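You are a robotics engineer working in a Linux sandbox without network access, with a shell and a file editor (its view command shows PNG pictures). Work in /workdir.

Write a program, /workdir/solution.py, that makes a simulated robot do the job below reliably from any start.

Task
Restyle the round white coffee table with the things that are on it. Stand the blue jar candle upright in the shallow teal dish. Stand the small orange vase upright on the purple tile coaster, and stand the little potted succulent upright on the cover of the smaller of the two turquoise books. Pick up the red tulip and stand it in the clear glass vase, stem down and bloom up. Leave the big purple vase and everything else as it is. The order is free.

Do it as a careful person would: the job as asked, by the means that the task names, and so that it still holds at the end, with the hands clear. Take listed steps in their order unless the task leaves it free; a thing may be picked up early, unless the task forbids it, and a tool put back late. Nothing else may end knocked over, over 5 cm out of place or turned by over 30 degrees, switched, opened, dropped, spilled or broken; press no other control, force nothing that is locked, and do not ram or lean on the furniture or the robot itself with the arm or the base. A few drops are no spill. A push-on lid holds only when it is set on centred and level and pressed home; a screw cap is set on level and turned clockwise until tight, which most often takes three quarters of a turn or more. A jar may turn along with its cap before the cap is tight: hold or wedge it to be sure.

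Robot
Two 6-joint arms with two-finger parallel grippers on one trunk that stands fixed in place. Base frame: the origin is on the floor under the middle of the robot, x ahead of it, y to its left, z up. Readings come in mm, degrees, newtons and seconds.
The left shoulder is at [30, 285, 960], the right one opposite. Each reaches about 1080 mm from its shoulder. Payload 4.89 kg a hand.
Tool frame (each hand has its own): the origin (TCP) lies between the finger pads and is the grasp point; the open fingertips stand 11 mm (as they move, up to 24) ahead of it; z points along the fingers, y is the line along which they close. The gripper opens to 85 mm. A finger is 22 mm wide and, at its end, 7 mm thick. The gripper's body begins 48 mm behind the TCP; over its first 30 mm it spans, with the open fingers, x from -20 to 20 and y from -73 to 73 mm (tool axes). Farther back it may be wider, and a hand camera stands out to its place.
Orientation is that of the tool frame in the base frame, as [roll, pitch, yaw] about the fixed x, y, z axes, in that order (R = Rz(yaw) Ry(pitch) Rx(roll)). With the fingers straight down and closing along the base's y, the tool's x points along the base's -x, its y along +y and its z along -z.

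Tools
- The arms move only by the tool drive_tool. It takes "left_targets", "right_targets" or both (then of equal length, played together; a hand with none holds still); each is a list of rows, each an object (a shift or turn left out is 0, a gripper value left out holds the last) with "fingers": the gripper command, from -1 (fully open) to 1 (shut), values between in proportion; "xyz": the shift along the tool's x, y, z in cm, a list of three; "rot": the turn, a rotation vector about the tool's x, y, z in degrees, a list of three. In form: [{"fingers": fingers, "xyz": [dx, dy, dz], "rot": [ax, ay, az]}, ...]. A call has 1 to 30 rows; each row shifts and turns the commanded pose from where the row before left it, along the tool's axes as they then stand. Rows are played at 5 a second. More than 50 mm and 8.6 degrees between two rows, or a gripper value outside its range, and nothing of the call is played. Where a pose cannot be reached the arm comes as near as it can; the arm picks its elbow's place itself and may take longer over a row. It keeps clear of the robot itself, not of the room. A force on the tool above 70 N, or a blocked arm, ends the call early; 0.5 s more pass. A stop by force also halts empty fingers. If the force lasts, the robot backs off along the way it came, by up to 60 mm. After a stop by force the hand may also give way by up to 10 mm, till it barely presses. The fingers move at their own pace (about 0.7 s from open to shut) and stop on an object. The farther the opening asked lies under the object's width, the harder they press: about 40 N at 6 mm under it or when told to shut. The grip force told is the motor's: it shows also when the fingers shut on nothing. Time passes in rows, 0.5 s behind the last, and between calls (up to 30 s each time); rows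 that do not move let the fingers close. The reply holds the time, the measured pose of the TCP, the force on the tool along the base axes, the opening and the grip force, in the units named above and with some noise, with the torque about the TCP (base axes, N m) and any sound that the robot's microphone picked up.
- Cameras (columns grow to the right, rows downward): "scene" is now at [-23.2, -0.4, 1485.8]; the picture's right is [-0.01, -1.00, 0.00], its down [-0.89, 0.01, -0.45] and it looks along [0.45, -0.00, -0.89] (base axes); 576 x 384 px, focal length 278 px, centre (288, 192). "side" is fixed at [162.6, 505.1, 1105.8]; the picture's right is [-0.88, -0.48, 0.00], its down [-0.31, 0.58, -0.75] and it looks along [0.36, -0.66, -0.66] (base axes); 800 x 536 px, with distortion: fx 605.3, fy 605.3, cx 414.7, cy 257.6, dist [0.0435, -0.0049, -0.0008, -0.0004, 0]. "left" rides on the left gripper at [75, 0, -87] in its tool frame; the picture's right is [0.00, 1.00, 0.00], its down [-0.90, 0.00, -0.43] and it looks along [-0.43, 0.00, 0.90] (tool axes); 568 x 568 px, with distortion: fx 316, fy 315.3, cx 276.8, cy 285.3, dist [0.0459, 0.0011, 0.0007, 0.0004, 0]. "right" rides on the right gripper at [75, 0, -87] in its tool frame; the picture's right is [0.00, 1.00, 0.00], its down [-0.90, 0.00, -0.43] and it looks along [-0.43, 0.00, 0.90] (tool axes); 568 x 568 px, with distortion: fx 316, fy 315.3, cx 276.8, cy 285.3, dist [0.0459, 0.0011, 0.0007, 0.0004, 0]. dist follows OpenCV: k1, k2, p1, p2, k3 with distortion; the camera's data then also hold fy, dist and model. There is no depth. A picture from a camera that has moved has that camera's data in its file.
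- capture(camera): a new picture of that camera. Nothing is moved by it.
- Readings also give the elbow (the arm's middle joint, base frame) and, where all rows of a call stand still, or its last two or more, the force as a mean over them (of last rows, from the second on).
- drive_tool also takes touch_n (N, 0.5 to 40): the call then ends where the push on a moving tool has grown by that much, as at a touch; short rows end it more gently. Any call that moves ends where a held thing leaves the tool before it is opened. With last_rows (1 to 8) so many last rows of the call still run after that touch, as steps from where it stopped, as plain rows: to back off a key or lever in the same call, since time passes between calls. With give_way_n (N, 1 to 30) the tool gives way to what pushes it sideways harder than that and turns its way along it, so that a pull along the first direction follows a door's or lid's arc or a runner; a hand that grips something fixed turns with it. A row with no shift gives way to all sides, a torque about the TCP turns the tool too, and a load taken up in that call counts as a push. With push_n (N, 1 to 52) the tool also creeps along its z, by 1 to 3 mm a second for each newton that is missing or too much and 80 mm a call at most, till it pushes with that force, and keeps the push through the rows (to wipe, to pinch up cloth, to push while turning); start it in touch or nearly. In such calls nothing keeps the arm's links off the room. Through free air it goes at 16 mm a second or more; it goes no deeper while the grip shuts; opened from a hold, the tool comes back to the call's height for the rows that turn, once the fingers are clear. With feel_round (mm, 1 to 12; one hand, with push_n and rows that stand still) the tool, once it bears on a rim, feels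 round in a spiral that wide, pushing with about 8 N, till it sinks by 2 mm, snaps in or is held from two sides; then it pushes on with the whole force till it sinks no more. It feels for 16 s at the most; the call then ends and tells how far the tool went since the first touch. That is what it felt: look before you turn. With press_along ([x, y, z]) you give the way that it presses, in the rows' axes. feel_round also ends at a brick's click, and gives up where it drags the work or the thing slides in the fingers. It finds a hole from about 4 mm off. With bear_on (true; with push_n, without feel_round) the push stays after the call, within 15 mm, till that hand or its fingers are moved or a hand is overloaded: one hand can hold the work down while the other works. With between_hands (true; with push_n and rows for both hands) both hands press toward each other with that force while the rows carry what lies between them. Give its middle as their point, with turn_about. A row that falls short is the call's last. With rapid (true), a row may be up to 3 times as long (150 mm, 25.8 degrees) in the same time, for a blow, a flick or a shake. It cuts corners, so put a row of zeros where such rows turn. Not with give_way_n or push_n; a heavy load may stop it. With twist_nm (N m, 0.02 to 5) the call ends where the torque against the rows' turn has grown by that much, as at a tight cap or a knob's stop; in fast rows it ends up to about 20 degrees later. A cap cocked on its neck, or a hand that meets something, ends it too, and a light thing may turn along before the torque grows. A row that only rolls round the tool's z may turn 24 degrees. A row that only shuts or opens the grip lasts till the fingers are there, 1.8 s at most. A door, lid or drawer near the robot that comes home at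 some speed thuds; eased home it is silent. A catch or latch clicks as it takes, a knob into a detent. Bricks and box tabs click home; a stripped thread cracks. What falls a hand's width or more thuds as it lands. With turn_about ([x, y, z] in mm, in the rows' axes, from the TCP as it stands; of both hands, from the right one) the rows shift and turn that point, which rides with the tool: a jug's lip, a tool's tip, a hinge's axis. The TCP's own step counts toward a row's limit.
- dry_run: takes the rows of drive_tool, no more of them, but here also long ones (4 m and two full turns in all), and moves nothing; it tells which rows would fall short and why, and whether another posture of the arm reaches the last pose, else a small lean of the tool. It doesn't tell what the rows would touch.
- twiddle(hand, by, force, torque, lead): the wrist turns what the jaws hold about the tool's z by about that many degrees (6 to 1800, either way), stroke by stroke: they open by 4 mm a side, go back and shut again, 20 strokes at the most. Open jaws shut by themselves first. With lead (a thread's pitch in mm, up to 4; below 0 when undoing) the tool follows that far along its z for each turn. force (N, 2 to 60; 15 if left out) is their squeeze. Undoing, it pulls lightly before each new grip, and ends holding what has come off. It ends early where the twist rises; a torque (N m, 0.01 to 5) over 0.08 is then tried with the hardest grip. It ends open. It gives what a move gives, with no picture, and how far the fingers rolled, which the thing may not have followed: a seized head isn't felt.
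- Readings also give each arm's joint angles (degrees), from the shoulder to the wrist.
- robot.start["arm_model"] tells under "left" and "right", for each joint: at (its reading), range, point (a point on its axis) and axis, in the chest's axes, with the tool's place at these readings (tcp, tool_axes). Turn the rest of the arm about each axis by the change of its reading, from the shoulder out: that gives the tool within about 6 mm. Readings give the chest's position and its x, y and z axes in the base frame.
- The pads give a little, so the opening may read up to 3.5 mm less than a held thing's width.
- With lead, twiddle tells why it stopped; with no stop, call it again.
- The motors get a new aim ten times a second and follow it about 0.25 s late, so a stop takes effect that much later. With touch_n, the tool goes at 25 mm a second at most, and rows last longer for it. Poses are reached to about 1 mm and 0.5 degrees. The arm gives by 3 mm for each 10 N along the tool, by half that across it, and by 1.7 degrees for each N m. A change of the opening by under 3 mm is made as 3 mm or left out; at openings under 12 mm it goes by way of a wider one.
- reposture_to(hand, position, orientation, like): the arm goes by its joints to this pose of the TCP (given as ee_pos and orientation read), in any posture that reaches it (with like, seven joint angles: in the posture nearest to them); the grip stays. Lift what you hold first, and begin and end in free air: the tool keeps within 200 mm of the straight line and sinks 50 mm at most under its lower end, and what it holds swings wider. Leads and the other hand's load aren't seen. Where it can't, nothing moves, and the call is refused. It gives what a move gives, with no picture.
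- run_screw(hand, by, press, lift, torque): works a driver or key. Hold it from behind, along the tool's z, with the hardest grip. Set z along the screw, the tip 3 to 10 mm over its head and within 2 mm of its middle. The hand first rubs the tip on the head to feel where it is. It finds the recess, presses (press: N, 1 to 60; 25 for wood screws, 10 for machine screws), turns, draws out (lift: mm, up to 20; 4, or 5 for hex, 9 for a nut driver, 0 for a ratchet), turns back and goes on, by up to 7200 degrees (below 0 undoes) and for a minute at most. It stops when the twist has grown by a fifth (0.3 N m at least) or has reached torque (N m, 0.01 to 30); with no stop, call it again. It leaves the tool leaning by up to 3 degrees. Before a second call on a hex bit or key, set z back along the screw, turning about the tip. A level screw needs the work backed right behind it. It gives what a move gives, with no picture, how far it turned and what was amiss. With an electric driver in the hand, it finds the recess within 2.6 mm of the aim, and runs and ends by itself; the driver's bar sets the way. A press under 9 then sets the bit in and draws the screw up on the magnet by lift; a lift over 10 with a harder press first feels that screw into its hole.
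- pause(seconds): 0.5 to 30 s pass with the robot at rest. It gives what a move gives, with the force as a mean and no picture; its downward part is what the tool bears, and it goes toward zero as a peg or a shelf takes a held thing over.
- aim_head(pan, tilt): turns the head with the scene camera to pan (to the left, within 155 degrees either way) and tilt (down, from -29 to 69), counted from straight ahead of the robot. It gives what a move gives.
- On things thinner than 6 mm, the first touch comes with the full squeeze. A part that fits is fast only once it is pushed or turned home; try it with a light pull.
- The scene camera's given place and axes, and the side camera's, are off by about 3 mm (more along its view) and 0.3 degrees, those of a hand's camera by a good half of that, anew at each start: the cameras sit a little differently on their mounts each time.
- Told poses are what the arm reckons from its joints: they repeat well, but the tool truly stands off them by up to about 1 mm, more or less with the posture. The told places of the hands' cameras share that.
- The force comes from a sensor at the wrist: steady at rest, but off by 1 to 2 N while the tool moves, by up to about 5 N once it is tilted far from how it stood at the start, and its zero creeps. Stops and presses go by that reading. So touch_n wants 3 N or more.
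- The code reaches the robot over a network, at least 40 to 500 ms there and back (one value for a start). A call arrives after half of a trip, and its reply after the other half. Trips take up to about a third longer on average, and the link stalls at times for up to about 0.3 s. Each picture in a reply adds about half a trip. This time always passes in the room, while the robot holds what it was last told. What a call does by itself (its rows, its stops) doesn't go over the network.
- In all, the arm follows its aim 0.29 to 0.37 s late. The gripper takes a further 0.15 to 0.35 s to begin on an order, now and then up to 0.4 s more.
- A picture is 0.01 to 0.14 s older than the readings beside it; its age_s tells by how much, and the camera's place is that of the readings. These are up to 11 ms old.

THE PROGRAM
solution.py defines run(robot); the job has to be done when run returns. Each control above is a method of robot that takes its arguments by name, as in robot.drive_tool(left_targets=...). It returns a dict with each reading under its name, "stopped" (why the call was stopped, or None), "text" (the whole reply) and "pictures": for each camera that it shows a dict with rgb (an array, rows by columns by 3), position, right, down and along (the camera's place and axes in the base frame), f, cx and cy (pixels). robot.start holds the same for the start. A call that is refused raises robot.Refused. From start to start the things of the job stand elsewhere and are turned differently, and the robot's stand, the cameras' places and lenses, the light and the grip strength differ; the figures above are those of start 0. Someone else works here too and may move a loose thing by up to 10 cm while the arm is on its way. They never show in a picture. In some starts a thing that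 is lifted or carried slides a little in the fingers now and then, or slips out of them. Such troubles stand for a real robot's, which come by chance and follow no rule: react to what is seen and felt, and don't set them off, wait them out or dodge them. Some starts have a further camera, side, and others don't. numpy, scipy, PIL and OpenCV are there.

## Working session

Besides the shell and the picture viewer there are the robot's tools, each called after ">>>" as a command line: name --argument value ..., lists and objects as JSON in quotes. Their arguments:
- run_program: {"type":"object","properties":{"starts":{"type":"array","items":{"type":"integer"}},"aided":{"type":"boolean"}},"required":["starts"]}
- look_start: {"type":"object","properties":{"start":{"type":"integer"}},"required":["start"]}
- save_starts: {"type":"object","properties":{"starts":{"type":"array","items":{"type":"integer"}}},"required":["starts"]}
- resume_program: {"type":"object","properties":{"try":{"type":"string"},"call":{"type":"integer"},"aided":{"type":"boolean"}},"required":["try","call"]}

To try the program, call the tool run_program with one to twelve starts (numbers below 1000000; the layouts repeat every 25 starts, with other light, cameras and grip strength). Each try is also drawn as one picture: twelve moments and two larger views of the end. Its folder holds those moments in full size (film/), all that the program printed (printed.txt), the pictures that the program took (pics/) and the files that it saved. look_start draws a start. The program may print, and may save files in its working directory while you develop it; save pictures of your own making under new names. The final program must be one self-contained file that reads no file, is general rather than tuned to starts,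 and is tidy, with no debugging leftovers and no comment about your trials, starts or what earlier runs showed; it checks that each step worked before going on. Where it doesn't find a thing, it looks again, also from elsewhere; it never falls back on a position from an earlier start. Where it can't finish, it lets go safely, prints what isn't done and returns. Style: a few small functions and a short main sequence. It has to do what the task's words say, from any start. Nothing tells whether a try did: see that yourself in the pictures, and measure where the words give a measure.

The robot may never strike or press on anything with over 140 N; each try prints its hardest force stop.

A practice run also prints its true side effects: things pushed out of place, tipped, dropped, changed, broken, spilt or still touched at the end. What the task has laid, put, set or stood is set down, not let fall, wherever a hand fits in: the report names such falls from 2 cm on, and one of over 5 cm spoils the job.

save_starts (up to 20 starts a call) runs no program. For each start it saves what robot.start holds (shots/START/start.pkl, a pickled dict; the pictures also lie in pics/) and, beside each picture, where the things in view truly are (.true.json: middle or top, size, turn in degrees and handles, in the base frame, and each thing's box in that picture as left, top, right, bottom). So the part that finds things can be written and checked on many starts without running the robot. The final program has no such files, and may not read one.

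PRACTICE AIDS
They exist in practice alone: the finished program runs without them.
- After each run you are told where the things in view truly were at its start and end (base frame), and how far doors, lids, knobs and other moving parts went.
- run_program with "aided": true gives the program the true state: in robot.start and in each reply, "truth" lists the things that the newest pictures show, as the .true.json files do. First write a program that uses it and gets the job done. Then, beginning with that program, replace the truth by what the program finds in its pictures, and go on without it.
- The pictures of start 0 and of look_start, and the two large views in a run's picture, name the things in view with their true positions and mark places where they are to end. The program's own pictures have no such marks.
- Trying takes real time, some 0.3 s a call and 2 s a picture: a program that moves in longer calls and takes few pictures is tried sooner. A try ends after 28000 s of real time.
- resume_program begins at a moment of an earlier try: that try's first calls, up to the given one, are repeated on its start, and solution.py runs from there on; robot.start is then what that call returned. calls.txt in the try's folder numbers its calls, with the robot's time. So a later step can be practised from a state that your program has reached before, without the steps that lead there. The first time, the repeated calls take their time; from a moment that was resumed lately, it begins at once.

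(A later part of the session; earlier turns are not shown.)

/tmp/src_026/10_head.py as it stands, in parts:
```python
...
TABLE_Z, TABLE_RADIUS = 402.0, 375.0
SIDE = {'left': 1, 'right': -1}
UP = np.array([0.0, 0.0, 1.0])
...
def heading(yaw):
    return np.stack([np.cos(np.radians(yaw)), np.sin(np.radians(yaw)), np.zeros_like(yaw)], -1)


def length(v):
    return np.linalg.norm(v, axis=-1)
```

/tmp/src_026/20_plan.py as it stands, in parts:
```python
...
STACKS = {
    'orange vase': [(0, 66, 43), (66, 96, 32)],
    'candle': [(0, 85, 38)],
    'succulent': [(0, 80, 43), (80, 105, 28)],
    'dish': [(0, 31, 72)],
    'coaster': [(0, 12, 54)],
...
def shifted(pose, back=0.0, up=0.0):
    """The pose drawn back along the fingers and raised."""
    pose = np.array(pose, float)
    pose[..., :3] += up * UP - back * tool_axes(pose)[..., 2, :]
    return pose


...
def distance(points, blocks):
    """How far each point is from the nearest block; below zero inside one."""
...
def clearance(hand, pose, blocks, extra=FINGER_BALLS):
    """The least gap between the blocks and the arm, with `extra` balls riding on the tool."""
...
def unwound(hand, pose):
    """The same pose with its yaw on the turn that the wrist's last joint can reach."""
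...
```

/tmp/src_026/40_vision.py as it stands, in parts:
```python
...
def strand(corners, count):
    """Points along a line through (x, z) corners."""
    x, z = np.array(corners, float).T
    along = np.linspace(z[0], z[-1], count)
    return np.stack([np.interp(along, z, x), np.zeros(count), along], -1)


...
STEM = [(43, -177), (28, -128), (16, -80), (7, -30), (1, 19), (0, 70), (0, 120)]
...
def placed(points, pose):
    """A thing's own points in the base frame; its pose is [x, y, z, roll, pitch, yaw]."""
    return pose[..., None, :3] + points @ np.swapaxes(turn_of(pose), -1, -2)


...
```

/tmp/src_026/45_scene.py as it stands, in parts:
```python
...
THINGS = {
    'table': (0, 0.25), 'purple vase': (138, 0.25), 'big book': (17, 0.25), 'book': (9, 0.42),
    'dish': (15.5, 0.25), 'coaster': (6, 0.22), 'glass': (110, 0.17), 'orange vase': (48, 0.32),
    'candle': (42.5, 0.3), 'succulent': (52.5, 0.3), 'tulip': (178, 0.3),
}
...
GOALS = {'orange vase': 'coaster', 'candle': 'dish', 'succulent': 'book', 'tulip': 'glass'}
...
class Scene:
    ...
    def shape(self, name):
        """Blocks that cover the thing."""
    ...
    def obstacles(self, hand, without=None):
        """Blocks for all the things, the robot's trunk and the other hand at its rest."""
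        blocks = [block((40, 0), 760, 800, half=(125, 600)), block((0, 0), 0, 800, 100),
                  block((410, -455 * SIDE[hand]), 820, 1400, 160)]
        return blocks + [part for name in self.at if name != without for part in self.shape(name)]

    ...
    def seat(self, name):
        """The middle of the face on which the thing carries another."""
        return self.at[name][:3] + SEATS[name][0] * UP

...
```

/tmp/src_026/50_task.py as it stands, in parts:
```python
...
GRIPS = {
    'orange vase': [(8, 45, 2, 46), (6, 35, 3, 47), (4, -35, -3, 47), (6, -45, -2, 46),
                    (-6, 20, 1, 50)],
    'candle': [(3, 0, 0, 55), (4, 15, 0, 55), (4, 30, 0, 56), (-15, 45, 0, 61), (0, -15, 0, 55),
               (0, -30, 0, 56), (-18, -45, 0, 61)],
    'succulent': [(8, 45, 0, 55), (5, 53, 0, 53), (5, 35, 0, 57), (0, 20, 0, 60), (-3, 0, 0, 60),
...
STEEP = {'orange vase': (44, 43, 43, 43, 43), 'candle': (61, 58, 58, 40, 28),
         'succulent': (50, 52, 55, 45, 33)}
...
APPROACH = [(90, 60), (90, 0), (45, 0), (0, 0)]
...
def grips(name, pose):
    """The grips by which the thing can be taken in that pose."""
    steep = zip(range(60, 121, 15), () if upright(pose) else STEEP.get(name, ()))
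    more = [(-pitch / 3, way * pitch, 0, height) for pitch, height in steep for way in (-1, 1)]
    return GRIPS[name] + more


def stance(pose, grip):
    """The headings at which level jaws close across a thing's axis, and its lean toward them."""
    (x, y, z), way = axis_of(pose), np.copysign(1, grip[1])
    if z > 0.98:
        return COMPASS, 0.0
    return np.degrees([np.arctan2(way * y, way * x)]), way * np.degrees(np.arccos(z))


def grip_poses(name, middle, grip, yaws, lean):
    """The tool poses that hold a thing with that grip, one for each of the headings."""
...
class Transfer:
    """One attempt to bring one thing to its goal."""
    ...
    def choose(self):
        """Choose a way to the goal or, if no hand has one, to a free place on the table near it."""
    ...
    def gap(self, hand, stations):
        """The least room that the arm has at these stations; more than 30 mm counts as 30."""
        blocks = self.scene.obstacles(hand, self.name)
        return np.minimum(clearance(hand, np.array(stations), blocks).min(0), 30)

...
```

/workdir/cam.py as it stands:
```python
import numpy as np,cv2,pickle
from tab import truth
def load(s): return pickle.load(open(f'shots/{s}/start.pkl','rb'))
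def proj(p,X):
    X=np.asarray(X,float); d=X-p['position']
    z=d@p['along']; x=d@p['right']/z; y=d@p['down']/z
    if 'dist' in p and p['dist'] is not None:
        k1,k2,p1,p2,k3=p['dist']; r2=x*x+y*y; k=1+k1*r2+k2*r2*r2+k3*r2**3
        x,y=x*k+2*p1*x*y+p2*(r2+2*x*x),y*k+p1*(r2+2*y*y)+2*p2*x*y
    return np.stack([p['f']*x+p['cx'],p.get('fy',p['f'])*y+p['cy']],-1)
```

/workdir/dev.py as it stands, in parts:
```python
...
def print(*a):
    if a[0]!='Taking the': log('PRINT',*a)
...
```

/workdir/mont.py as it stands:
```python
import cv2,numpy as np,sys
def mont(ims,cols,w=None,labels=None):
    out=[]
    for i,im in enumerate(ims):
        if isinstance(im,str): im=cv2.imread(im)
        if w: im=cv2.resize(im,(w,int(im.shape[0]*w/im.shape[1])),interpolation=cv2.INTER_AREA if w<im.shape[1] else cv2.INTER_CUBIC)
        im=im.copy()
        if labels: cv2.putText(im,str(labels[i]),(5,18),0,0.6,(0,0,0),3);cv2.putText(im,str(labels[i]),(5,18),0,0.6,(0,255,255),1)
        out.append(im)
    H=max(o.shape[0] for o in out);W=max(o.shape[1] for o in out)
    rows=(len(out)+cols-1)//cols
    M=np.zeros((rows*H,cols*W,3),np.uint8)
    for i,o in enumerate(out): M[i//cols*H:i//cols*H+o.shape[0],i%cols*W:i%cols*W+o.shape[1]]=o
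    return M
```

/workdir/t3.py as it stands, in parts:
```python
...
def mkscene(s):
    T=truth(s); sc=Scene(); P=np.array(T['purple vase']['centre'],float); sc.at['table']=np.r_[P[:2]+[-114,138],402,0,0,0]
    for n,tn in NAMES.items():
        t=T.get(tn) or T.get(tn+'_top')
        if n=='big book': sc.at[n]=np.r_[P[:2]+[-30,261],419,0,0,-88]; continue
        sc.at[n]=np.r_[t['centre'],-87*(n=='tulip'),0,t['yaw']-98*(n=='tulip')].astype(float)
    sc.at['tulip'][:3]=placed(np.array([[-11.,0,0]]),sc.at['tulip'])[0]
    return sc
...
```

>>> run_program --starts '[100,101,102,103,104,105,106,107,108,109,110,111]'

```text
start 100: the program ran to its end; ended at 260 s after 139 calls; force stops 0; side effects: none; picture: runs/026_start100/film.png
truly, at the start (base frame, mm): jar candle middle [582.0, -183.0, 444.0], turned 110.0 degrees; teal dish middle [465.0, 16.0, 418.0], turned -90.0 degrees; small orange vase middle [750.0, 6.0, 502.0], turned -90.0 degrees; tile coaster middle [500.0, 161.0, 408.0], turned -90.0 degrees; succulent middle [630.0, -359.0, 454.0], turned -90.0 degrees; Sea Glass book middle [755.0, 26.0, 445.0], turned -94.0 degrees; red tulip middle [356.0, -99.0, 421.0], turned -90.0 degrees; glass vase top [500.0, -319.0, 414.0], turned -90.0 degrees; glass vase middle [500.0, -319.0, 512.0], turned -90.0 degrees; flowering branch middle [753.0, -193.0, 676.0], turned -90.0 degrees; purple vase middle [750.0, -215.0, 540.0], turned -90.0 degrees; Coastal Houses book middle [720.0, 46.0, 419.0], turned -88.0 degrees
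truly, at the end (base frame, mm): jar candle middle [464.0, 18.0, 450.0], turned 110.0 degrees; teal dish middle [465.0, 16.0, 418.0], turned -90.0 degrees; small orange vase middle [496.0, 162.0, 462.0], turned -119.0 degrees; tile coaster middle [500.0, 161.0, 408.0], turned -90.0 degrees; succulent middle [748.0, 28.0, 506.0], turned 170.0 degrees; Sea Glass book middle [755.0, 26.0, 445.0], turned -94.0 degrees; red tulip middle [509.0, -314.0, 589.0], turned -11.0 degrees; flowering branch middle [753.0, -193.0, 676.0], turned -90.0 degrees; glass vase middle [500.0, -319.0, 512.0], turned -90.0 degrees
Taking the orange vase
Taking the candle
Taking the succulent
Taking the tulip
All four things stand in their places.

start 101: the program ran to its end; ended at 299 s after 147 calls; force stops 0; side effects: none; picture: runs/026_start101/film.png
truly, at the start (base frame, mm): jar candle middle [672.0, -104.0, 444.0], turned -51.0 degrees; teal dish middle [627.0, 55.0, 418.0], turned -90.0 degrees; small orange vase middle [912.0, 45.0, 502.0], turned -90.0 degrees; tile coaster middle [662.0, 200.0, 408.0], turned -90.0 degrees; succulent middle [792.0, -320.0, 454.0], turned -90.0 degrees; Sea Glass book middle [917.0, 65.0, 445.0], turned -94.0 degrees; red tulip middle [518.0, -60.0, 421.0], turned -90.0 degrees; glass vase middle [662.0, -280.0, 512.0], turned -90.0 degrees; Coastal Houses book middle [882.0, 85.0, 419.0], turned -88.0 degrees; flowering branch middle [915.0, -154.0, 676.0], turned -90.0 degrees
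truly, at the end (base frame, mm): jar candle middle [626.0, 58.0, 450.0], turned -50.0 degrees; teal dish middle [627.0, 55.0, 418.0], turned -90.0 degrees; small orange vase middle [663.0, 199.0, 462.0], turned -119.0 degrees; tile coaster middle [662.0, 200.0, 408.0], turned -90.0 degrees; succulent middle [896.0, 45.0, 506.0], turned 160.0 degrees; Sea Glass book middle [917.0, 65.0, 445.0], turned -94.0 degrees; red tulip middle [669.0, -297.0, 587.0], turned -58.0 degrees
Taking the orange vase
Taking the candle
Taking the succulent
Taking the tulip
All four things stand in their places.

start 102: the program ran to its end; ended at 252 s after 138 calls; force stops 0; side effects: none; picture: runs/026_start102/film.png
truly, at the start (base frame, mm): jar candle middle [571.0, 4.0, 444.0], turned 56.0 degrees; teal dish middle [565.0, 141.0, 418.0], turned -90.0 degrees; small orange vase middle [850.0, 131.0, 502.0], turned -90.0 degrees; tile coaster middle [616.0, 315.0, 408.0], turned -106.0 degrees; succulent middle [730.0, -234.0, 454.0], turned -90.0 degrees; Sea Glass book middle [855.0, 151.0, 445.0], turned -94.0 degrees; red tulip middle [456.0, 26.0, 421.0], turned -90.0 degrees; glass vase top [612.0, -204.0, 414.0], turned -2.0 degrees; glass vase middle [612.0, -204.0, 512.0], turned -2.0 degrees; flowering branch middle [853.0, -68.0, 676.0], turned -90.0 degrees; purple vase middle [850.0, -90.0, 540.0], turned -90.0 degrees; Coastal Houses book middle [820.0, 171.0, 419.0], turned -88.0 degrees
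truly, at the end (base frame, mm): jar candle middle [566.0, 142.0, 450.0], turned 57.0 degrees; teal dish middle [565.0, 141.0, 418.0], turned -90.0 degrees; small orange vase middle [619.0, 317.0, 462.0], turned -49.0 degrees; tile coaster middle [616.0, 315.0, 408.0], turned -106.0 degrees; succulent middle [834.0, 131.0, 506.0], turned 160.0 degrees; Sea Glass book middle [855.0, 151.0, 445.0], turned -94.0 degrees; red tulip middle [620.0, -221.0, 587.0], turned -46.0 degrees
Taking the orange vase
Taking the candle
Taking the succulent
Taking the tulip
All four things stand in their places.

start 103: the program ran to its end; ended at 257 s after 139 calls; force stops 0; side effects: none; picture: runs/026_start103/film.png
truly, at the start (base frame, mm): jar candle middle [522.0, 1.0, 444.0], turned -114.0 degrees; teal dish middle [515.0, 146.0, 418.0], turned -90.0 degrees; small orange vase middle [800.0, 136.0, 502.0], turned -90.0 degrees; tile coaster middle [556.0, 309.0, 408.0], turned -15.0 degrees; succulent middle [680.0, -229.0, 454.0], turned -90.0 degrees; Sea Glass book middle [805.0, 156.0, 445.0], turned -94.0 degrees; red tulip middle [406.0, 31.0, 421.0], turned -90.0 degrees; glass vase top [549.0, -168.0, 414.0], turned 89.0 degrees; glass vase middle [549.0, -168.0, 512.0], turned 89.0 degrees; flowering branch middle [803.0, -63.0, 676.0], turned -90.0 degrees; purple vase middle [800.0, -85.0, 540.0], turned -90.0 degrees; Coastal Houses book middle [770.0, 176.0, 419.0], turned -88.0 degrees
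truly, at the end (base frame, mm): jar candle middle [515.0, 147.0, 450.0], turned -113.0 degrees; teal dish middle [515.0, 146.0, 418.0], turned -90.0 degrees; small orange vase middle [557.0, 308.0, 462.0], turned -60.0 degrees; tile coaster middle [556.0, 309.0, 408.0], turned -15.0 degrees; succulent middle [779.0, 156.0, 506.0], turned -170.0 degrees; Sea Glass book middle [805.0, 156.0, 445.0], turned -94.0 degrees; red tulip middle [557.0, -170.0, 589.0], turned -21.0 degrees
Taking the orange vase
Taking the candle
Taking the succulent
Taking the tulip
All four things stand in their places.

start 104: the program ran to its end; ended at 291 s after 133 calls; force stops 0; side effects: none; picture: runs/026_start104/film.png
truly, at the start (base frame, mm): jar candle middle [642.0, -93.0, 444.0], turned 83.0 degrees; teal dish middle [633.0, 122.0, 418.0], turned -174.0 degrees; small orange vase middle [883.0, 95.0, 502.0], turned -90.0 degrees; tile coaster middle [638.0, 275.0, 408.0], turned 99.0 degrees; succulent middle [763.0, -270.0, 454.0], turned -90.0 degrees; Sea Glass book middle [888.0, 115.0, 445.0], turned -94.0 degrees; red tulip middle [489.0, -10.0, 421.0], turned -90.0 degrees; glass vase top [633.0, -230.0, 414.0], turned -90.0 degrees; glass vase middle [633.0, -230.0, 512.0], turned -90.0 degrees; purple vase middle [883.0, -126.0, 540.0], turned -90.0 degrees; flowering branch middle [886.0, -104.0, 676.0], turned -90.0 degrees; Coastal Houses book middle [853.0, 135.0, 419.0], turned -88.0 degrees
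truly, at the end (base frame, mm): jar candle middle [631.0, 123.0, 450.0], turned 83.0 degrees; teal dish middle [633.0, 122.0, 418.0], turned -174.0 degrees; small orange vase middle [643.0, 277.0, 462.0], turned -59.0 degrees; tile coaster middle [638.0, 275.0, 408.0], turned 99.0 degrees; succulent middle [764.0, -178.0, 454.0], turned -89.0 degrees; Sea Glass book middle [888.0, 115.0, 445.0], turned -94.0 degrees; red tulip middle [639.0, -247.0, 587.0], turned -61.0 degrees
Taking the orange vase
Taking the candle
Taking the succulent
Trouble: there is no room to take it or to set it down
Taking the succulent
Trouble: there is no room to take it or to set it down
Taking the succulent
Trouble: there is no room to take it or to set it down
Taking the tulip
Taking the succulent
Trouble: there is no room to take it or to set it down
Taking the succulent
Trouble: there is no room to take it or to set it down
Taking the succulent
Trouble: there is no room to take it or to set it down
Not done: succulent

start 105: the program ran to its end; ended at 321 s after 162 calls; force stops 0; side effects: none; picture: runs/026_start105/film.png
truly, at the start (base frame, mm): jar candle middle [615.0, -70.0, 444.0], turned 142.0 degrees; teal dish middle [565.0, 120.0, 418.0], turned -90.0 degrees; small orange vase middle [850.0, 110.0, 502.0], turned -90.0 degrees; tile coaster middle [573.0, 291.0, 408.0], turned 86.0 degrees; succulent middle [730.0, -255.0, 454.0], turned -90.0 degrees; Sea Glass book middle [855.0, 130.0, 445.0], turned -94.0 degrees; red tulip middle [456.0, 5.0, 421.0], turned -90.0 degrees; glass vase top [600.0, -215.0, 414.0], turned -90.0 degrees; glass vase middle [600.0, -215.0, 512.0], turned -90.0 degrees; purple vase middle [850.0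, -111.0, 540.0], turned -90.0 degrees; flowering branch middle [853.0, -89.0, 676.0], turned -90.0 degrees; Coastal Houses book middle [820.0, 150.0, 419.0], turned -88.0 degrees
truly, at the end (base frame, mm): jar candle middle [564.0, 121.0, 450.0], turned 138.0 degrees; teal dish middle [565.0, 120.0, 418.0], turned -90.0 degrees; small orange vase middle [572.0, 285.0, 462.0], turned -90.0 degrees; tile coaster middle [573.0, 291.0, 408.0], turned 86.0 degrees; succulent middle [824.0, 132.0, 506.0], turned -170.0 degrees; Sea Glass book middle [855.0, 130.0, 445.0], turned -94.0 degrees; red tulip middle [612.0, -220.0, 593.0], turned -41.0 degrees
Taking the orange vase
Taking the candle
Trouble: it slipped out of the jaws
Taking the candle
Taking the succulent
Taking the tulip
All four things stand in their places.

start 106: the program ran to its end; ended at 269 s after 138 calls; force stops 0; side effects: none; picture: runs/026_start106/film.png
truly, at the start (base frame, mm): jar candle middle [445.0, -90.0, 444.0], turned -89.0 degrees; teal dish middle [465.0, 106.0, 418.0], turned -90.0 degrees; small orange vase middle [750.0, 96.0, 502.0], turned -90.0 degrees; tile coaster middle [524.0, 254.0, 408.0], turned -78.0 degrees; succulent middle [630.0, -269.0, 454.0], turned -90.0 degrees; Sea Glass book middle [755.0, 116.0, 445.0], turned -94.0 degrees; red tulip middle [356.0, -9.0, 421.0], turned -90.0 degrees; glass vase top [500.0, -229.0, 414.0], turned -90.0 degrees; flowering branch middle [753.0, -103.0, 676.0], turned -90.0 degrees; glass vase middle [500.0, -229.0, 512.0], turned -90.0 degrees; purple vase middle [750.0, -125.0, 540.0], turned -90.0 degrees; Coastal Houses book middle [720.0, 136.0, 419.0], turned -88.0 degrees
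truly, at the end (base frame, mm): jar candle middle [463.0, 108.0, 450.0], turned -89.0 degrees; teal dish middle [465.0, 106.0, 418.0], turned -90.0 degrees; small orange vase middle [527.0, 256.0, 462.0], turned -69.0 degrees; tile coaster middle [524.0, 254.0, 408.0], turned -78.0 degrees; succulent middle [744.0, 117.0, 506.0], turned 170.0 degrees; Sea Glass book middle [755.0, 116.0, 445.0], turned -94.0 degrees; red tulip middle [506.0, -247.0, 587.0], turned -55.0 degrees
Taking the orange vase
Taking the candle
Taking the succulent
Taking the tulip
All four things stand in their places.

start 107: the program ran to its end; ended at 289 s after 138 calls; force stops 0; side effects: none; picture: runs/026_start107/film.png
truly, at the start (base frame, mm): jar candle middle [582.0, -50.0, 444.0], turned 77.0 degrees; teal dish middle [613.0, 99.0, 418.0], turned 178.0 degrees; small orange vase middle [859.0, 95.0, 502.0], turned -90.0 degrees; tile coaster middle [628.0, 277.0, 408.0], turned 77.0 degrees; succulent middle [739.0, -270.0, 454.0], turned -90.0 degrees; Sea Glass book middle [864.0, 115.0, 445.0], turned -94.0 degrees; red tulip middle [465.0, -10.0, 421.0], turned -90.0 degrees; glass vase middle [616.0, -185.0, 512.0], turned -165.0 degrees; flowering branch middle [862.0, -104.0, 676.0], turned -90.0 degrees; purple vase middle [859.0, -126.0, 540.0], turned -90.0 degrees; Coastal Houses book middle [829.0, 135.0, 419.0], turned -88.0 degrees
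truly, at the end (base frame, mm): jar candle middle [615.0, 99.0, 450.0], turned 77.0 degrees; teal dish middle [613.0, 99.0, 418.0], turned 178.0 degrees; small orange vase middle [631.0, 279.0, 462.0], turned -59.0 degrees; tile coaster middle [628.0, 277.0, 408.0], turned 77.0 degrees; succulent middle [836.0, 117.0, 506.0], turned -160.0 degrees; Sea Glass book middle [864.0, 115.0, 445.0], turned -94.0 degrees; red tulip middle [626.0, -192.0, 593.0], turned -31.0 degrees
Taking the orange vase
Taking the candle
Taking the succulent
Taking the tulip
All four things stand in their places.

start 108: the program ran to its end; ended at 288 s after 147 calls; force stops 0; side effects: none; picture: runs/026_start108/film.png
truly, at the start (base frame, mm): jar candle middle [663.0, -143.0, 444.0], turned -51.0 degrees; teal dish middle [606.0, 30.0, 418.0], turned 0.0 degrees; small orange vase middle [850.0, 44.0, 502.0], turned -90.0 degrees; tile coaster middle [604.0, 212.0, 408.0], turned 59.0 degrees; succulent middle [730.0, -321.0, 454.0], turned -90.0 degrees; Sea Glass book middle [855.0, 64.0, 445.0], turned -94.0 degrees; red tulip middle [414.0, -28.0, 421.0], turned 90.0 degrees; glass vase middle [600.0, -281.0, 512.0], turned -90.0 degrees; Coastal Houses book middle [820.0, 84.0, 419.0], turned -88.0 degrees; flowering branch middle [853.0, -155.0, 676.0], turned -90.0 degrees; purple vase middle [850.0, -177.0, 540.0], turned -90.0 degrees
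truly, at the end (base frame, mm): jar candle middle [607.0, 33.0, 450.0], turned -60.0 degrees; teal dish middle [606.0, 30.0, 418.0], turned 0.0 degrees; small orange vase middle [605.0, 210.0, 462.0], turned -84.0 degrees; tile coaster middle [604.0, 212.0, 408.0], turned 59.0 degrees; succulent middle [844.0, 63.0, 506.0], turned -180.0 degrees; Sea Glass book middle [855.0, 64.0, 445.0], turned -94.0 degrees; red tulip middle [598.0, -261.0, 587.0], turned 123.0 degrees
Taking the orange vase
Taking the candle
Taking the succulent
Taking the tulip
All four things stand in their places.

start 109: the program ran to its end; ended at 266 s after 139 calls; force stops 0; side effects: none; picture: runs/026_start109/film.png
truly, at the start (base frame, mm): jar candle middle [749.0, -101.0, 444.0], turned -29.0 degrees; teal dish middle [654.0, 137.0, 418.0], turned 80.0 degrees; small orange vase middle [906.0, 95.0, 502.0], turned -90.0 degrees; tile coaster middle [687.0, 293.0, 408.0], turned 4.0 degrees; succulent middle [786.0, -270.0, 454.0], turned -90.0 degrees; Sea Glass book middle [911.0, 115.0, 445.0], turned -94.0 degrees; red tulip middle [512.0, -10.0, 421.0], turned -90.0 degrees; glass vase middle [676.0, -253.0, 512.0], turned 91.0 degrees; purple vase middle [906.0, -126.0, 540.0], turned -90.0 degrees; flowering branch middle [909.0, -104.0, 676.0], turned -90.0 degrees; Coastal Houses book middle [876.0, 135.0, 419.0], turned -88.0 degrees
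truly, at the end (base frame, mm): jar candle middle [653.0, 139.0, 450.0], turned -28.0 degrees; teal dish middle [654.0, 137.0, 418.0], turned 80.0 degrees; small orange vase middle [687.0, 292.0, 462.0], turned -60.0 degrees; tile coaster middle [687.0, 293.0, 408.0], turned 4.0 degrees; succulent middle [883.0, 97.0, 506.0], turned 170.0 degrees; Sea Glass book middle [911.0, 115.0, 445.0], turned -94.0 degrees; red tulip middle [679.0, -271.0, 586.0], turned -68.0 degrees
Taking the orange vase
Taking the candle
Taking the succulent
Taking the tulip
All four things stand in their places.

start 110: the program ran to its end; ended at 316 s after 139 calls; force stops 0; side effects: none; picture: runs/026_start110/film.png
truly, at the start (base frame, mm): jar candle middle [653.0, -113.0, 444.0], turned -21.0 degrees; teal dish middle [515.0, 101.0, 418.0], turned -90.0 degrees; small orange vase middle [800.0, 91.0, 502.0], turned -90.0 degrees; tile coaster middle [568.0, 291.0, 408.0], turned -95.0 degrees; succulent middle [680.0, -274.0, 454.0], turned -90.0 degrees; Sea Glass book middle [805.0, 111.0, 445.0], turned -94.0 degrees; red tulip middle [406.0, -14.0, 421.0], turned -90.0 degrees; glass vase top [556.0, -258.0, 414.0], turned 3.0 degrees; glass vase middle [556.0, -258.0, 512.0], turned 3.0 degrees; purple vase middle [800.0, -130.0, 540.0], turned -90.0 degrees; flowering branch middle [803.0, -108.0, 676.0], turned -90.0 degrees; Coastal Houses book middle [770.0, 131.0, 419.0], turned -88.0 degrees
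truly, at the end (base frame, mm): jar candle middle [513.0, 103.0, 450.0], turned -22.0 degrees; teal dish middle [515.0, 101.0, 418.0], turned -90.0 degrees; small orange vase middle [566.0, 294.0, 462.0], turned -50.0 degrees; tile coaster middle [568.0, 291.0, 408.0], turned -95.0 degrees; succulent middle [788.0, 114.0, 506.0], turned 140.0 degrees; Sea Glass book middle [805.0, 111.0, 445.0], turned -94.0 degrees; red tulip middle [568.0, -264.0, 593.0], turned -40.0 degrees
Taking the orange vase
Taking the candle
Taking the succulent
Taking the tulip
All four things stand in their places.

start 111: the program ran to its end; ended at 279 s after 138 calls; force stops 0; side effects: none; picture: runs/026_start111/film.png
truly, at the start (base frame, mm): jar candle middle [686.0, -31.0, 444.0], turned 68.0 degrees; teal dish middle [568.0, 155.0, 418.0], turned -90.0 degrees; small orange vase middle [853.0, 145.0, 502.0], turned -90.0 degrees; tile coaster middle [581.0, 326.0, 408.0], turned -177.0 degrees; succulent middle [733.0, -220.0, 454.0], turned -90.0 degrees; Sea Glass book middle [858.0, 165.0, 445.0], turned -94.0 degrees; red tulip middle [459.0, 40.0, 421.0], turned -90.0 degrees; glass vase middle [603.0, -180.0, 512.0], turned -90.0 degrees; Coastal Houses book middle [823.0, 185.0, 419.0], turned -88.0 degrees; flowering branch middle [856.0, -54.0, 676.0], turned -90.0 degrees; purple vase middle [853.0, -76.0, 540.0], turned -90.0 degrees
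truly, at the end (base frame, mm): jar candle middle [567.0, 157.0, 450.0], turned 68.0 degrees; teal dish middle [568.0, 155.0, 418.0], turned -90.0 degrees; small orange vase middle [580.0, 321.0, 462.0], turned -89.0 degrees; tile coaster middle [581.0, 326.0, 408.0], turned -177.0 degrees; succulent middle [829.0, 168.0, 506.0], turned -165.0 degrees; Sea Glass book middle [858.0, 165.0, 445.0], turned -94.0 degrees; red tulip middle [604.0, -200.0, 587.0], turned -59.0 degrees
Taking the orange vase
Taking the candle
Taking the succulent
Taking the tulip
All four things stand in their places.
```

View /workdir/runs/026_start104/film.png

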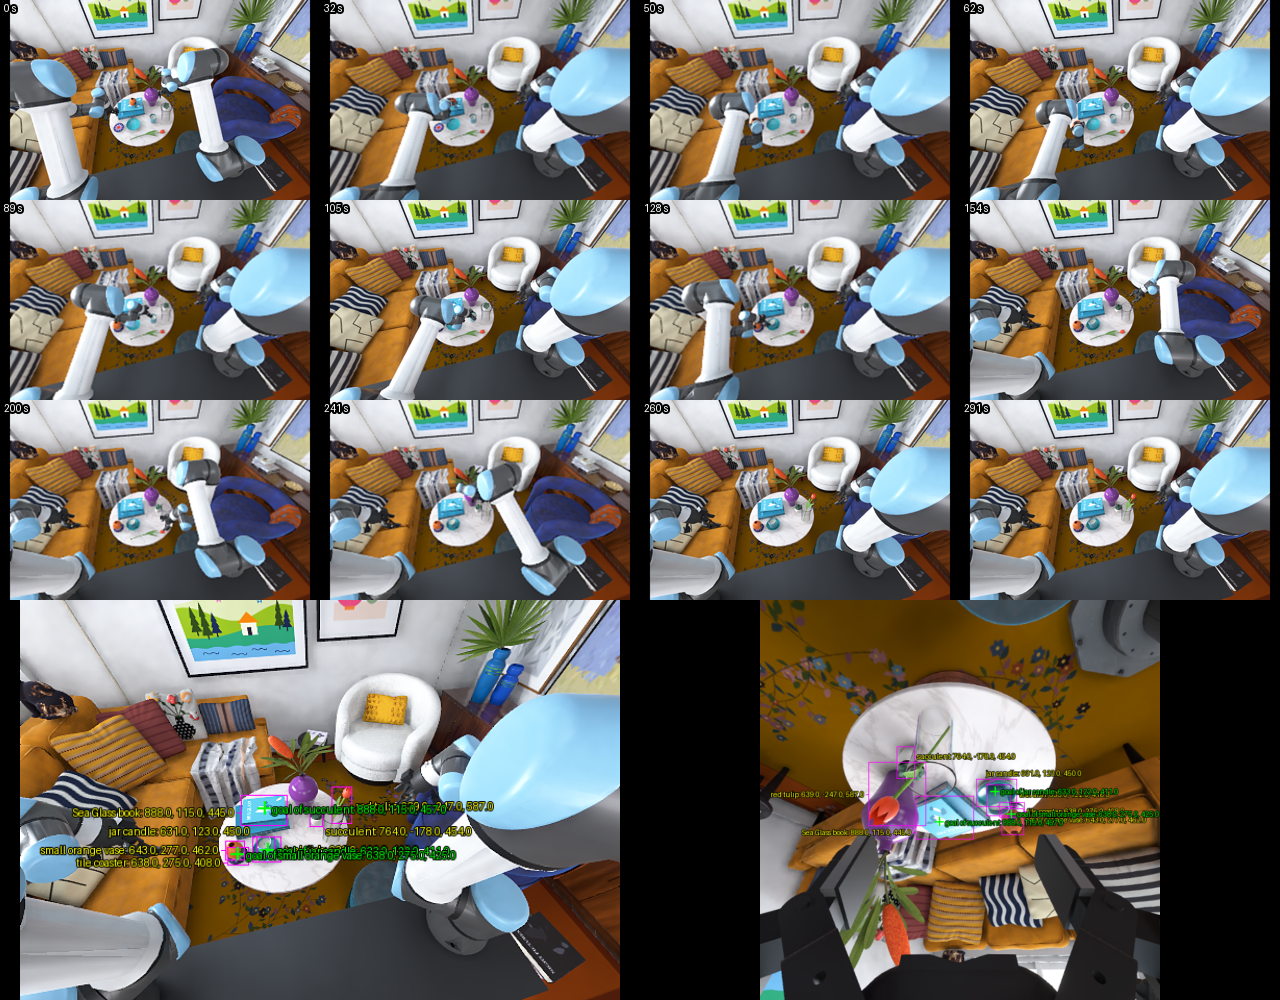

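```bash
cd /workdir; cp solution.py /workdir/solution_026.py; cat t8.py; ls runs/026_start104 runs/026_start104/pics | head -90 | tr '\n' ' '
```

```text
# planning after someone has moved the target by 50..100 mm
from t3 import *
import copy
rng=np.random.default_rng(int(sys.argv[1])); names=sys.argv[2:] or GOALS; R={}
def gap(sc,n):
    if n=='tulip': pts=placed(np.vstack([strand(STEM,12),[[0,0,150]]]+[strand(l,3) for l in LEAVES]),sc.at[n]); r=np.r_[[4]*12,20,[8]*6]
    else: pts=sc.at[n][None,:3]; r=43
    B=[p[:6]+[0,1e4] for o in sc.at if o not in (n,'table')+(('book','big book') if n=='orange vase' else ()) for p in sc.shape(o) if p[6]<600]
    g=(distance(pts,B)-r).min()
    return min(g,(sc.inside('book' if n=='orange vase' else 'table',pts)-(0 if n=='tulip' else 20)).min())
for s in range(int(sys.argv[1]),25,2):
    sc=mkscene(s)
    for n in GOALS:
        p0=sc.at[n].copy()
        for k in range(4 if n in names else 0):
            for _ in range(50):
                sc.at[n]=p0+np.r_[heading(np.array(rng.uniform(0,360)))*rng.uniform(50,100),0,0,0]
                if gap(sc,n)>15: break
            else: continue
            res='FAIL'
            for tr in (0,2,5):
                t=Transfer(None,sc,n,tr)
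                try: t.choose(); res='try%d%s'%(tr,' relay'*(t.goal=='table')); break
                except Trouble: pass
            R.setdefault(n,[]).append(res)
            if res=='FAIL': print(s,n,sc.at[n][:2]-p0[:2],'gap %.0f'%gap(sc,n),end=' | ')
        sc.at[n]=np.r_[sc.seat(GOALS[n])+THINGS[n][0]*UP,0,0,0]
print()
from collections import Counter
for n in R: print(n,dict(Counter(R[n])))
runs/026_start104: calls.txt film film.png pics printed.txt solution.py  runs/026_start104/pics: 000_left.json 000_left.png 000_right.json 000_right.png 000_scene.json 000_scene.png 000_side.json 000_side.png 004_scene.json 004_scene.png 005_left.json 005_left.png 006_right.json 006_right.png 010_left.json 010_left.png 013_left.json 013_left.png 015_left.json 015_left.png 018_left.json 018_left.png 021_scene.json 021_scene.png 022_left.json 022_left.png 023_right.json 023_right.png 026_scene.json 026_scene.png 027_left.json 027_left.png 028_right.json 028_right.png 035_scene.json 035_scene.png 036_left.json 036_left.png 037_right.json 037_right.png 045_scene.json 045_scene.png 046_left.json 046_left.png 047_right.json 047_right.png 051_left.json 051_left.png 053_left.json 053_left.png 056_left.json 056_left.png 059_left.json 059_left.png 062_scene.json 062_scene.png 063_left.json 063_left.png 064_right.json 064_right.png 066_scene.json 066_scene.png 067_left.json 067_left.png 068_right.json 068_right.png 074_scene.json 074_scene.png 075_left.json 075_left.png 076_right.json 076_right.png 083_scene.json 083_scene.png 084_left.json 084_left.png 085_right.json 085_right.png 089_right.json 089_right.png 091_right.json 
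```

```bash
cd /workdir && cat > mvs.py <<'EOF'
from rv import *
seen=set()
for d in sorted(glob.glob('runs/01[0-9]_*')+glob.glob('runs/02[0-4]_*')):
    fs=sorted(glob.glob(d+'/[0-9]*_*.pkl')); last=None
    for f in fs:
        D=pickle.load(open(f,'rb')); T=D['truth']; r=D['reply']
        if last:
            for n,t in T.items():
                if n in last and t['centre'][2]==last[n]['centre'][2] and abs(t['tilt']-last[n]['tilt'])<2 and not held:
                    dv=np.array(t['centre'])-last[n]['centre']
                    if 20<length(dv)<110 and (d[-3:],n) not in seen and max(r['left_grasp_force'],r['right_grasp_force'])<5:
                        seen.add((d[-3:],n)); p=np.array(t['centre'][:2])
                        near=sorted((round(float(length(p-np.array(u['centre'][:2])))),m[:6]) for m,u in T.items() if m!=n and 'branch' not in m)[:3]
                        print(d[5:],f[-13:-4],n,dv[:2],'%.0f'%length(dv),'yaw',last[n]['yaw'],t['yaw'],near)
        last=T; held=max(r['left_grasp_force'],r['right_grasp_force'])>5
EOF
timeout 550 python3 mvs.py | cut -c1-170
```

```text
Traceback (most recent call last):
  File "/workdir/mvs.py", line 9, in <module>
    if n in last and t['centre'][2]==last[n]['centre'][2] and abs(t['tilt']-last[n]['tilt'])<2 and not held:
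                                                                  ~^^^^^^^^
KeyError: 'tilt'
```

```bash
cd /workdir && sed -i "s/abs(t\['tilt'\]-last\[n\]\['tilt'\])/abs(t.get('tilt',0)-last[n].get('tilt',0))/; s/last\[n\]\['yaw'\],t\['yaw'\]/last[n].get('yaw'),t.get('yaw')/" mvs.py; timeout 550 python3 mvs.py | cut -c1-170
```

```text
014_start20 /004_left small orange vase [18. 96.] 98 yaw -90.0 -85.0 [(74, 'Coasta'), (77, 'Sea Gl'), (224, 'coffee')]
014_start8 021_right jar candle [ 48. -65.] 81 yaw -51.0 -51.0 [(115, 'succul'), (133, 'glass '), (142, 'purple')]
015_start66 /022_left jar candle [-57.   2.] 57 yaw 123.0 124.0 [(134, 'glass '), (168, 'coffee'), (170, 'red tu')]
017_start52 /005_left small orange vase [ 3. 71.] 71 yaw -90.0 -87.0 [(45, 'Coasta'), (51, 'Sea Gl'), (196, 'coffee')]
017_start54 /004_left small orange vase [28. 77.] 82 yaw -90.0 -92.0 [(61, 'Sea Gl'), (69, 'Coasta'), (216, 'coffee')]
019_start64 047_right succulent [88. 24.] 91 yaw -90.0 -87.0 [(124, 'purple'), (221, 'glass '), (274, 'coffee')]
019_start65 /005_left small orange vase [38. 90.] 98 yaw -90.0 -89.0 [(77, 'Sea Gl'), (84, 'Coasta'), (233, 'coffee')]
020_start79 036_right succulent [50. 42.] 65 yaw -90.0 -88.0 [(124, 'purple'), (180, 'glass '), (247, 'coffee')]
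020_start92 021_right jar candle [39. 48.] 62 yaw 175.0 170.0 [(105, 'coffee'), (176, 'teal d'), (185, 'glass ')]
021_start53 /005_left small orange vase [ 24. -50.] 55 yaw -90.0 -89.0 [(73, 'Sea Gl'), (105, 'Coasta'), (147, 'coffee')]
021_start67 056_right succulent [83. 29.] 88 yaw -90.0 -87.0 [(121, 'purple'), (213, 'glass '), (268, 'coffee')]
021_start78 /004_left small orange vase [23. 85.] 88 yaw -90.0 -91.0 [(67, 'Sea Gl'), (70, 'Coasta'), (219, 'coffee')]
021_start82 063_right succulent [-69.  -9.] 70 yaw -90.0 -93.0 [(108, 'glass '), (243, 'purple'), (301, 'coffee')]
022_start50 /021_left jar candle [-29.  71.] 77 yaw 110.0 111.0 [(85, 'coffee'), (156, 'teal d'), (172, 'small ')]
022_start58 /005_left small orange vase [43. 82.] 93 yaw -90.0 -90.0 [(73, 'Sea Gl'), (84, 'Coasta'), (231, 'coffee')]
022_start59 /031_left jar candle [-18.  59.] 62 yaw -29.0 -29.0 [(78, 'coffee'), (194, 'purple'), (195, 'teal d')]
024_start68 /021_left jar candle [-32. -82.] 88 yaw -128.0 -127.0 [(114, 'glass '), (141, 'red tu'), (222, 'teal d')]
024_start69 /021_left jar candle [-72. -25.] 76 yaw 14.0 16.0 [(102, 'glass '), (170, 'succul'), (178, 'coffee')]
024_start71 /005_left small orange vase [ 5. 78.] 78 yaw -90.0 -84.0 [(52, 'Coasta'), (58, 'Sea Gl'), (202, 'coffee')]
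024_start76 /005_left small orange vase [-22. -54.] 58 yaw -90.0 -90.0 [(79, 'Sea Gl'), (94, 'Coasta'), (102, 'coffee')]
024_start80 /005_left small orange vase [-7. 87.] 87 yaw -90.0 -95.0 [(52, 'Coasta'), (68, 'Sea Gl'), (202, 'coffee')]
024_start81 /005_left small orange vase [39. 70.] 80 yaw -90.0 -92.0 [(60, 'Sea Gl'), (75, 'Coasta'), (219, 'coffee')]
024_start85 /005_left small orange vase [50. 64.] 81 yaw -90.0 -91.0 [(63, 'Sea Gl'), (84, 'Coasta'), (223, 'coffee')]
```

```bash
cd /workdir && cat > t10.py <<'EOF'
# best pick clearance after someone has moved the target by 50..100 mm (tight gaps allowed)
from t3 import *
RAD={'purple vase':60,'glass':45,'dish':72,'coaster':54,'succulent':42,'candle':38,'orange vase':42}
def ok(sc,n):
    p=sc.at[n]
    if length(p[:2]-sc.at['table'][:2])>TABLE_RADIUS-45: return False
    for o,r in RAD.items():
        if o!=n and length(p[:2]-sc.at[o][:2])<r+RAD[n]+17: return False
    B=[q[:6]+[0,1e4] for o in ('big book',) for q in sc.shape(o)]
    if distance(p[None,:3],B)[0]<RAD[n]+15: return False
    return length(placed(strand(STEM,20),sc.at['tulip'])[:,:2]-p[:2]).min()>RAD[n]+20
def cases(name,step=25,k=6,layouts=range(25)):
    rng=np.random.default_rng(5)
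    for s in layouts:
        sc=mkscene(s)
        for n in GOALS:
            if n==name: break
            sc.at[n]=np.r_[sc.seat(GOALS[n])+THINGS[n][0]*UP,0,0,0]
        p0=sc.at[name].copy(); c=0
        for _ in range(300):
            sc.at[name]=p0+np.r_[heading(np.array(rng.uniform(0,360)))*rng.uniform(50,100),0,0,0]
            if ok(sc,name):
                yield s,sc,sc.at[name][:2]-p0[:2]; c+=1
                if c==k: break
def best(sc,name):
    t=Transfer(None,sc,name,0); st=sc.at[name]; out=[]
    for hand in SIDE:
        for g in grips(name,st):
            y,l=stance(st,g); P=unwound(hand,grip_poses(name,st[:3],g,y,l)); b=t.gap(hand,[shifted(P,*a) for a in APPROACH+[(0,40)]])
            out.append((b.max(),hand[0],g[1],P[b.argmax(),3]))
    return max(out)
if __name__=='__main__':
    name=sys.argv[1]; R=[]
    for s,sc,d in cases(name,k=12):
        b=best(sc,name); R.append(b[0])
        if b[0]<-4: print(s,d,'P%.0f G%.0f'%(length(sc.at[name][:2]-sc.at['purple vase'][:2]),length(sc.at[name][:2]-sc.at['glass'][:2])),'%.0f'%b[0],*b[1:],end=' | ')
    R=np.array(R); print('\n',name,len(R),[(t,int((R<t).sum())) for t in (-7.5,-4,0,3,6,10)])
EOF
(python3 t10.py succulent > /tmp/c0 & python3 t10.py candle > /tmp/c1; wait); cat /tmp/c0 /tmp/c1 | cut -c1-2500
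```

```text
15 [ 8. 95.] P122 G139 -8 r -60 -100.0 | 
 succulent 300 [(-7.5, 1), (-4, 1), (0, 9), (3, 26), (6, 41), (10, 56)]
19 [ 40. -66.] P118 G153 -8 r 15 60.00000000000001 | 
 candle 300 [(-7.5, 1), (-4, 1), (0, 5), (3, 8), (6, 10), (10, 12)]
```

```bash
cd /workdir && cat > t11.py <<'EOF'
from t10 import *
sc=mkscene(4)
for n in ('orange vase','candle'): sc.at[n]=np.r_[sc.seat(GOALS[n])+THINGS[n][0]*UP,0,0,0]
sc.at['succulent'][:2]=764,-178
name='succulent'; st=sc.at[name]; t=Transfer(None,sc,name,0)
for hand in SIDE:
    for g in grips(name,st)+[(0,60,0,50),(0,70,0,48),(0,-70,0,48),(0,-80,0,45),(0,-53,0,53)]:
        y,l=stance(st,g); y=np.arange(-180,180,5.); P=unwound(hand,grip_poses(name,st[:3],g,y,l)); b=t.gap(hand,[shifted(P,*a) for a in APPROACH+[(0,40)]])
        k=b.argmax(); B=sc.obstacles(hand,name)
        print(hand,g,'%.0f'%b.max(),P[k,3].round(),np.array([clearance(hand,shifted(P[k],*a),B) for a in APPROACH+[(0,40)]]))
for tr in range(6):
    t=Transfer(None,sc,name,tr)
    try: t.choose(); print(tr,t.goal,t.hand,t.grip,t.pick,t.place)
    except Trouble as e: print(tr,e)
EOF
python3 t11.py
```

```text
left (8, 45, 0, 55) -4 -40.0 [-1. -1. -1.  5. -4.]
left (5, 53, 0, 53) -21 -65.0 [ 14.  14.  -2. -20. -21.]
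left (5, 35, 0, 57) -7 -40.0 [-3. -7. -3. -2. -6.]
left (0, 20, 0, 60) -9 -35.0 [ 6. -9. -1. -6. -6.]
left (-3, 0, 0, 60) -43 -125.0 [-35. -21. -42. -43. -42.]
left (3, -35, 0, 57) -7 140.0 [-3. -7. -3. -2. -6.]
left (6, -45, 0, 55) -4 140.0 [-1. -1. -2. -3. -4.]
left (6, -60, 0, 50) -27 -205.0 [-24. -16. -21. -27. -10.]
left (0, 60, 0, 50) -27 -25.0 [-24. -16. -21. -27.  -5.]
left (0, 70, 0, 48) -51 -100.0 [-36. -40. -29. -51. -42.]
left (0, -70, 0, 48) -51 80.0 [-36. -20. -29. -51. -42.]
left (0, -80, 0, 45) -72 70.0 [-45. -63. -64. -72. -53.]
left (0, -53, 0, 53) -21 115.0 [ 14.  14.  -2. -20. -21.]
right (8, 45, 0, 55) -3 85.0 [ 2.  2.  1. -3. -3.]
right (5, 53, 0, 53) -1 85.0 [ 7. 11.  2.  4. -1.]
right (5, 35, 0, 57) -9 90.0 [ 6.  3.  2. -9. -8.]
right (0, 20, 0, 60) -8 80.0 [-6. -8. -1. -4. -4.]
right (-3, 0, 0, 60) -14 -25.0 [-14. -14. -14. -14. -14.]
right (3, -35, 0, 57) -9 -90.0 [ 6.  3.  2. -9. -8.]
right (6, -45, 0, 55) -3 -95.0 [ 2.  2.  1. -3. -3.]
right (6, -60, 0, 50) 0 -95.0 [10. 18.  4.  3.  0.]
right (0, 60, 0, 50) -3 85.0 [10. 18.  4. -3.  0.]
right (0, 70, 0, 48) -25 70.0 [-14.  -9. -20. -25.  -5.]
right (0, -70, 0, 48) 2 -95.0 [14. 19.  6.  2.  2.]
right (0, -80, 0, 45) -1 -85.0 [13. 13. 12.  2. -1.]
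right (0, -53, 0, 53) -1 -95.0 [ 7. 11.  2.  4. -1.]
0 there is no room to take it or to set it down
1 there is no room to take it or to set it down
2 there is no room to take it or to set it down
3 book left (6, -45, 0, 55) [ 764. -178.  456.  140.  -45.] [863. 135. 509. 140. -45.]
4 book left (8, 45, 0, 55) [ 764. -178.  456.  -40.   45.] [858. 115. 509. -40.  45.]
5 book left (8, 45, 0, 55) [ 764. -178.  456.  -40.   45.] [863. 135. 509. -40.  45.]
```

```bash
cd /workdir && cat > t12.py <<'EOF'
# tight cases: best clearance under variants
from t10 import *
import t3
name=sys.argv[1]; C=[]
rng=np.random.default_rng(0)
for s,sc,d in cases(name,k=40):
    P,G=[length(sc.at[name][:2]-sc.at[o][:2]) for o in ('purple vase','glass')]
    if (P<140 and G<170) or P<128 or G<112:
        c=copy.deepcopy(sc)
        for o in ('purple vase','glass',name): c.at[o][:2]+=rng.normal(0,2.5,2)
        C.append(c)
C=C[::max(1,len(C)//110)]
G0=t3.GRIPS[name][:]; S0=t3.STACKS['purple vase']
for label,step,steep,fine in (('now',10,0,0),('5deg',5,0,0),('steep',10,1,0),('fine',10,0,1),('5+steep',5,1,0),('all',5,1,1)):
    t3.COMPASS=np.arange(-180.,180,step)
    t3.GRIPS[name]=G0+[(0,w*p,0,h) for p,h in zip((60,75),STEEP[name]) for w in (-1,1)]*steep
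    t3.STACKS['purple vase']=[(0,70,56),(70,105,66),(105,135,76),(135,225,85),(225,240,60),(240,300,30)] if fine else S0
    R=np.array([best(c,name)[0] for c in C]); print(name,label,len(R),[(t,int((R<t).sum())) for t in (-7.5,-3,0,3,6,10)],flush=True)
EOF
(timeout 570 python3 t12.py succulent > /tmp/c0 2>&1 & timeout 570 python3 t12.py candle > /tmp/c1 2>&1; wait); cat /tmp/c0 /tmp/c1 | cut -c1-2500
```

```text
succulent now 155 [(-7.5, 0), (-3, 6), (0, 15), (3, 27), (6, 38), (10, 48)]
succulent 5deg 155 [(-7.5, 0), (-3, 4), (0, 13), (3, 23), (6, 34), (10, 46)]
succulent steep 155 [(-7.5, 0), (-3, 5), (0, 15), (3, 27), (6, 38), (10, 48)]
succulent fine 155 [(-7.5, 0), (-3, 0), (0, 3), (3, 10), (6, 18), (10, 32)]
succulent 5+steep 155 [(-7.5, 0), (-3, 3), (0, 13), (3, 22), (6, 34), (10, 46)]
succulent all 155 [(-7.5, 0), (-3, 0), (0, 1), (3, 5), (6, 14), (10, 27)]
candle now 166 [(-7.5, 0), (-3, 2), (0, 2), (3, 5), (6, 14), (10, 25)]
candle 5deg 166 [(-7.5, 0), (-3, 0), (0, 2), (3, 5), (6, 13), (10, 24)]
candle steep 166 [(-7.5, 0), (-3, 2), (0, 2), (3, 5), (6, 14), (10, 25)]
candle fine 166 [(-7.5, 0), (-3, 2), (0, 2), (3, 2), (6, 8), (10, 22)]
candle 5+steep 166 [(-7.5, 0), (-3, 0), (0, 2), (3, 5), (6, 13), (10, 24)]
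candle all 166 [(-7.5, 0), (-3, 0), (0, 2), (3, 2), (6, 6), (10, 19)]
```

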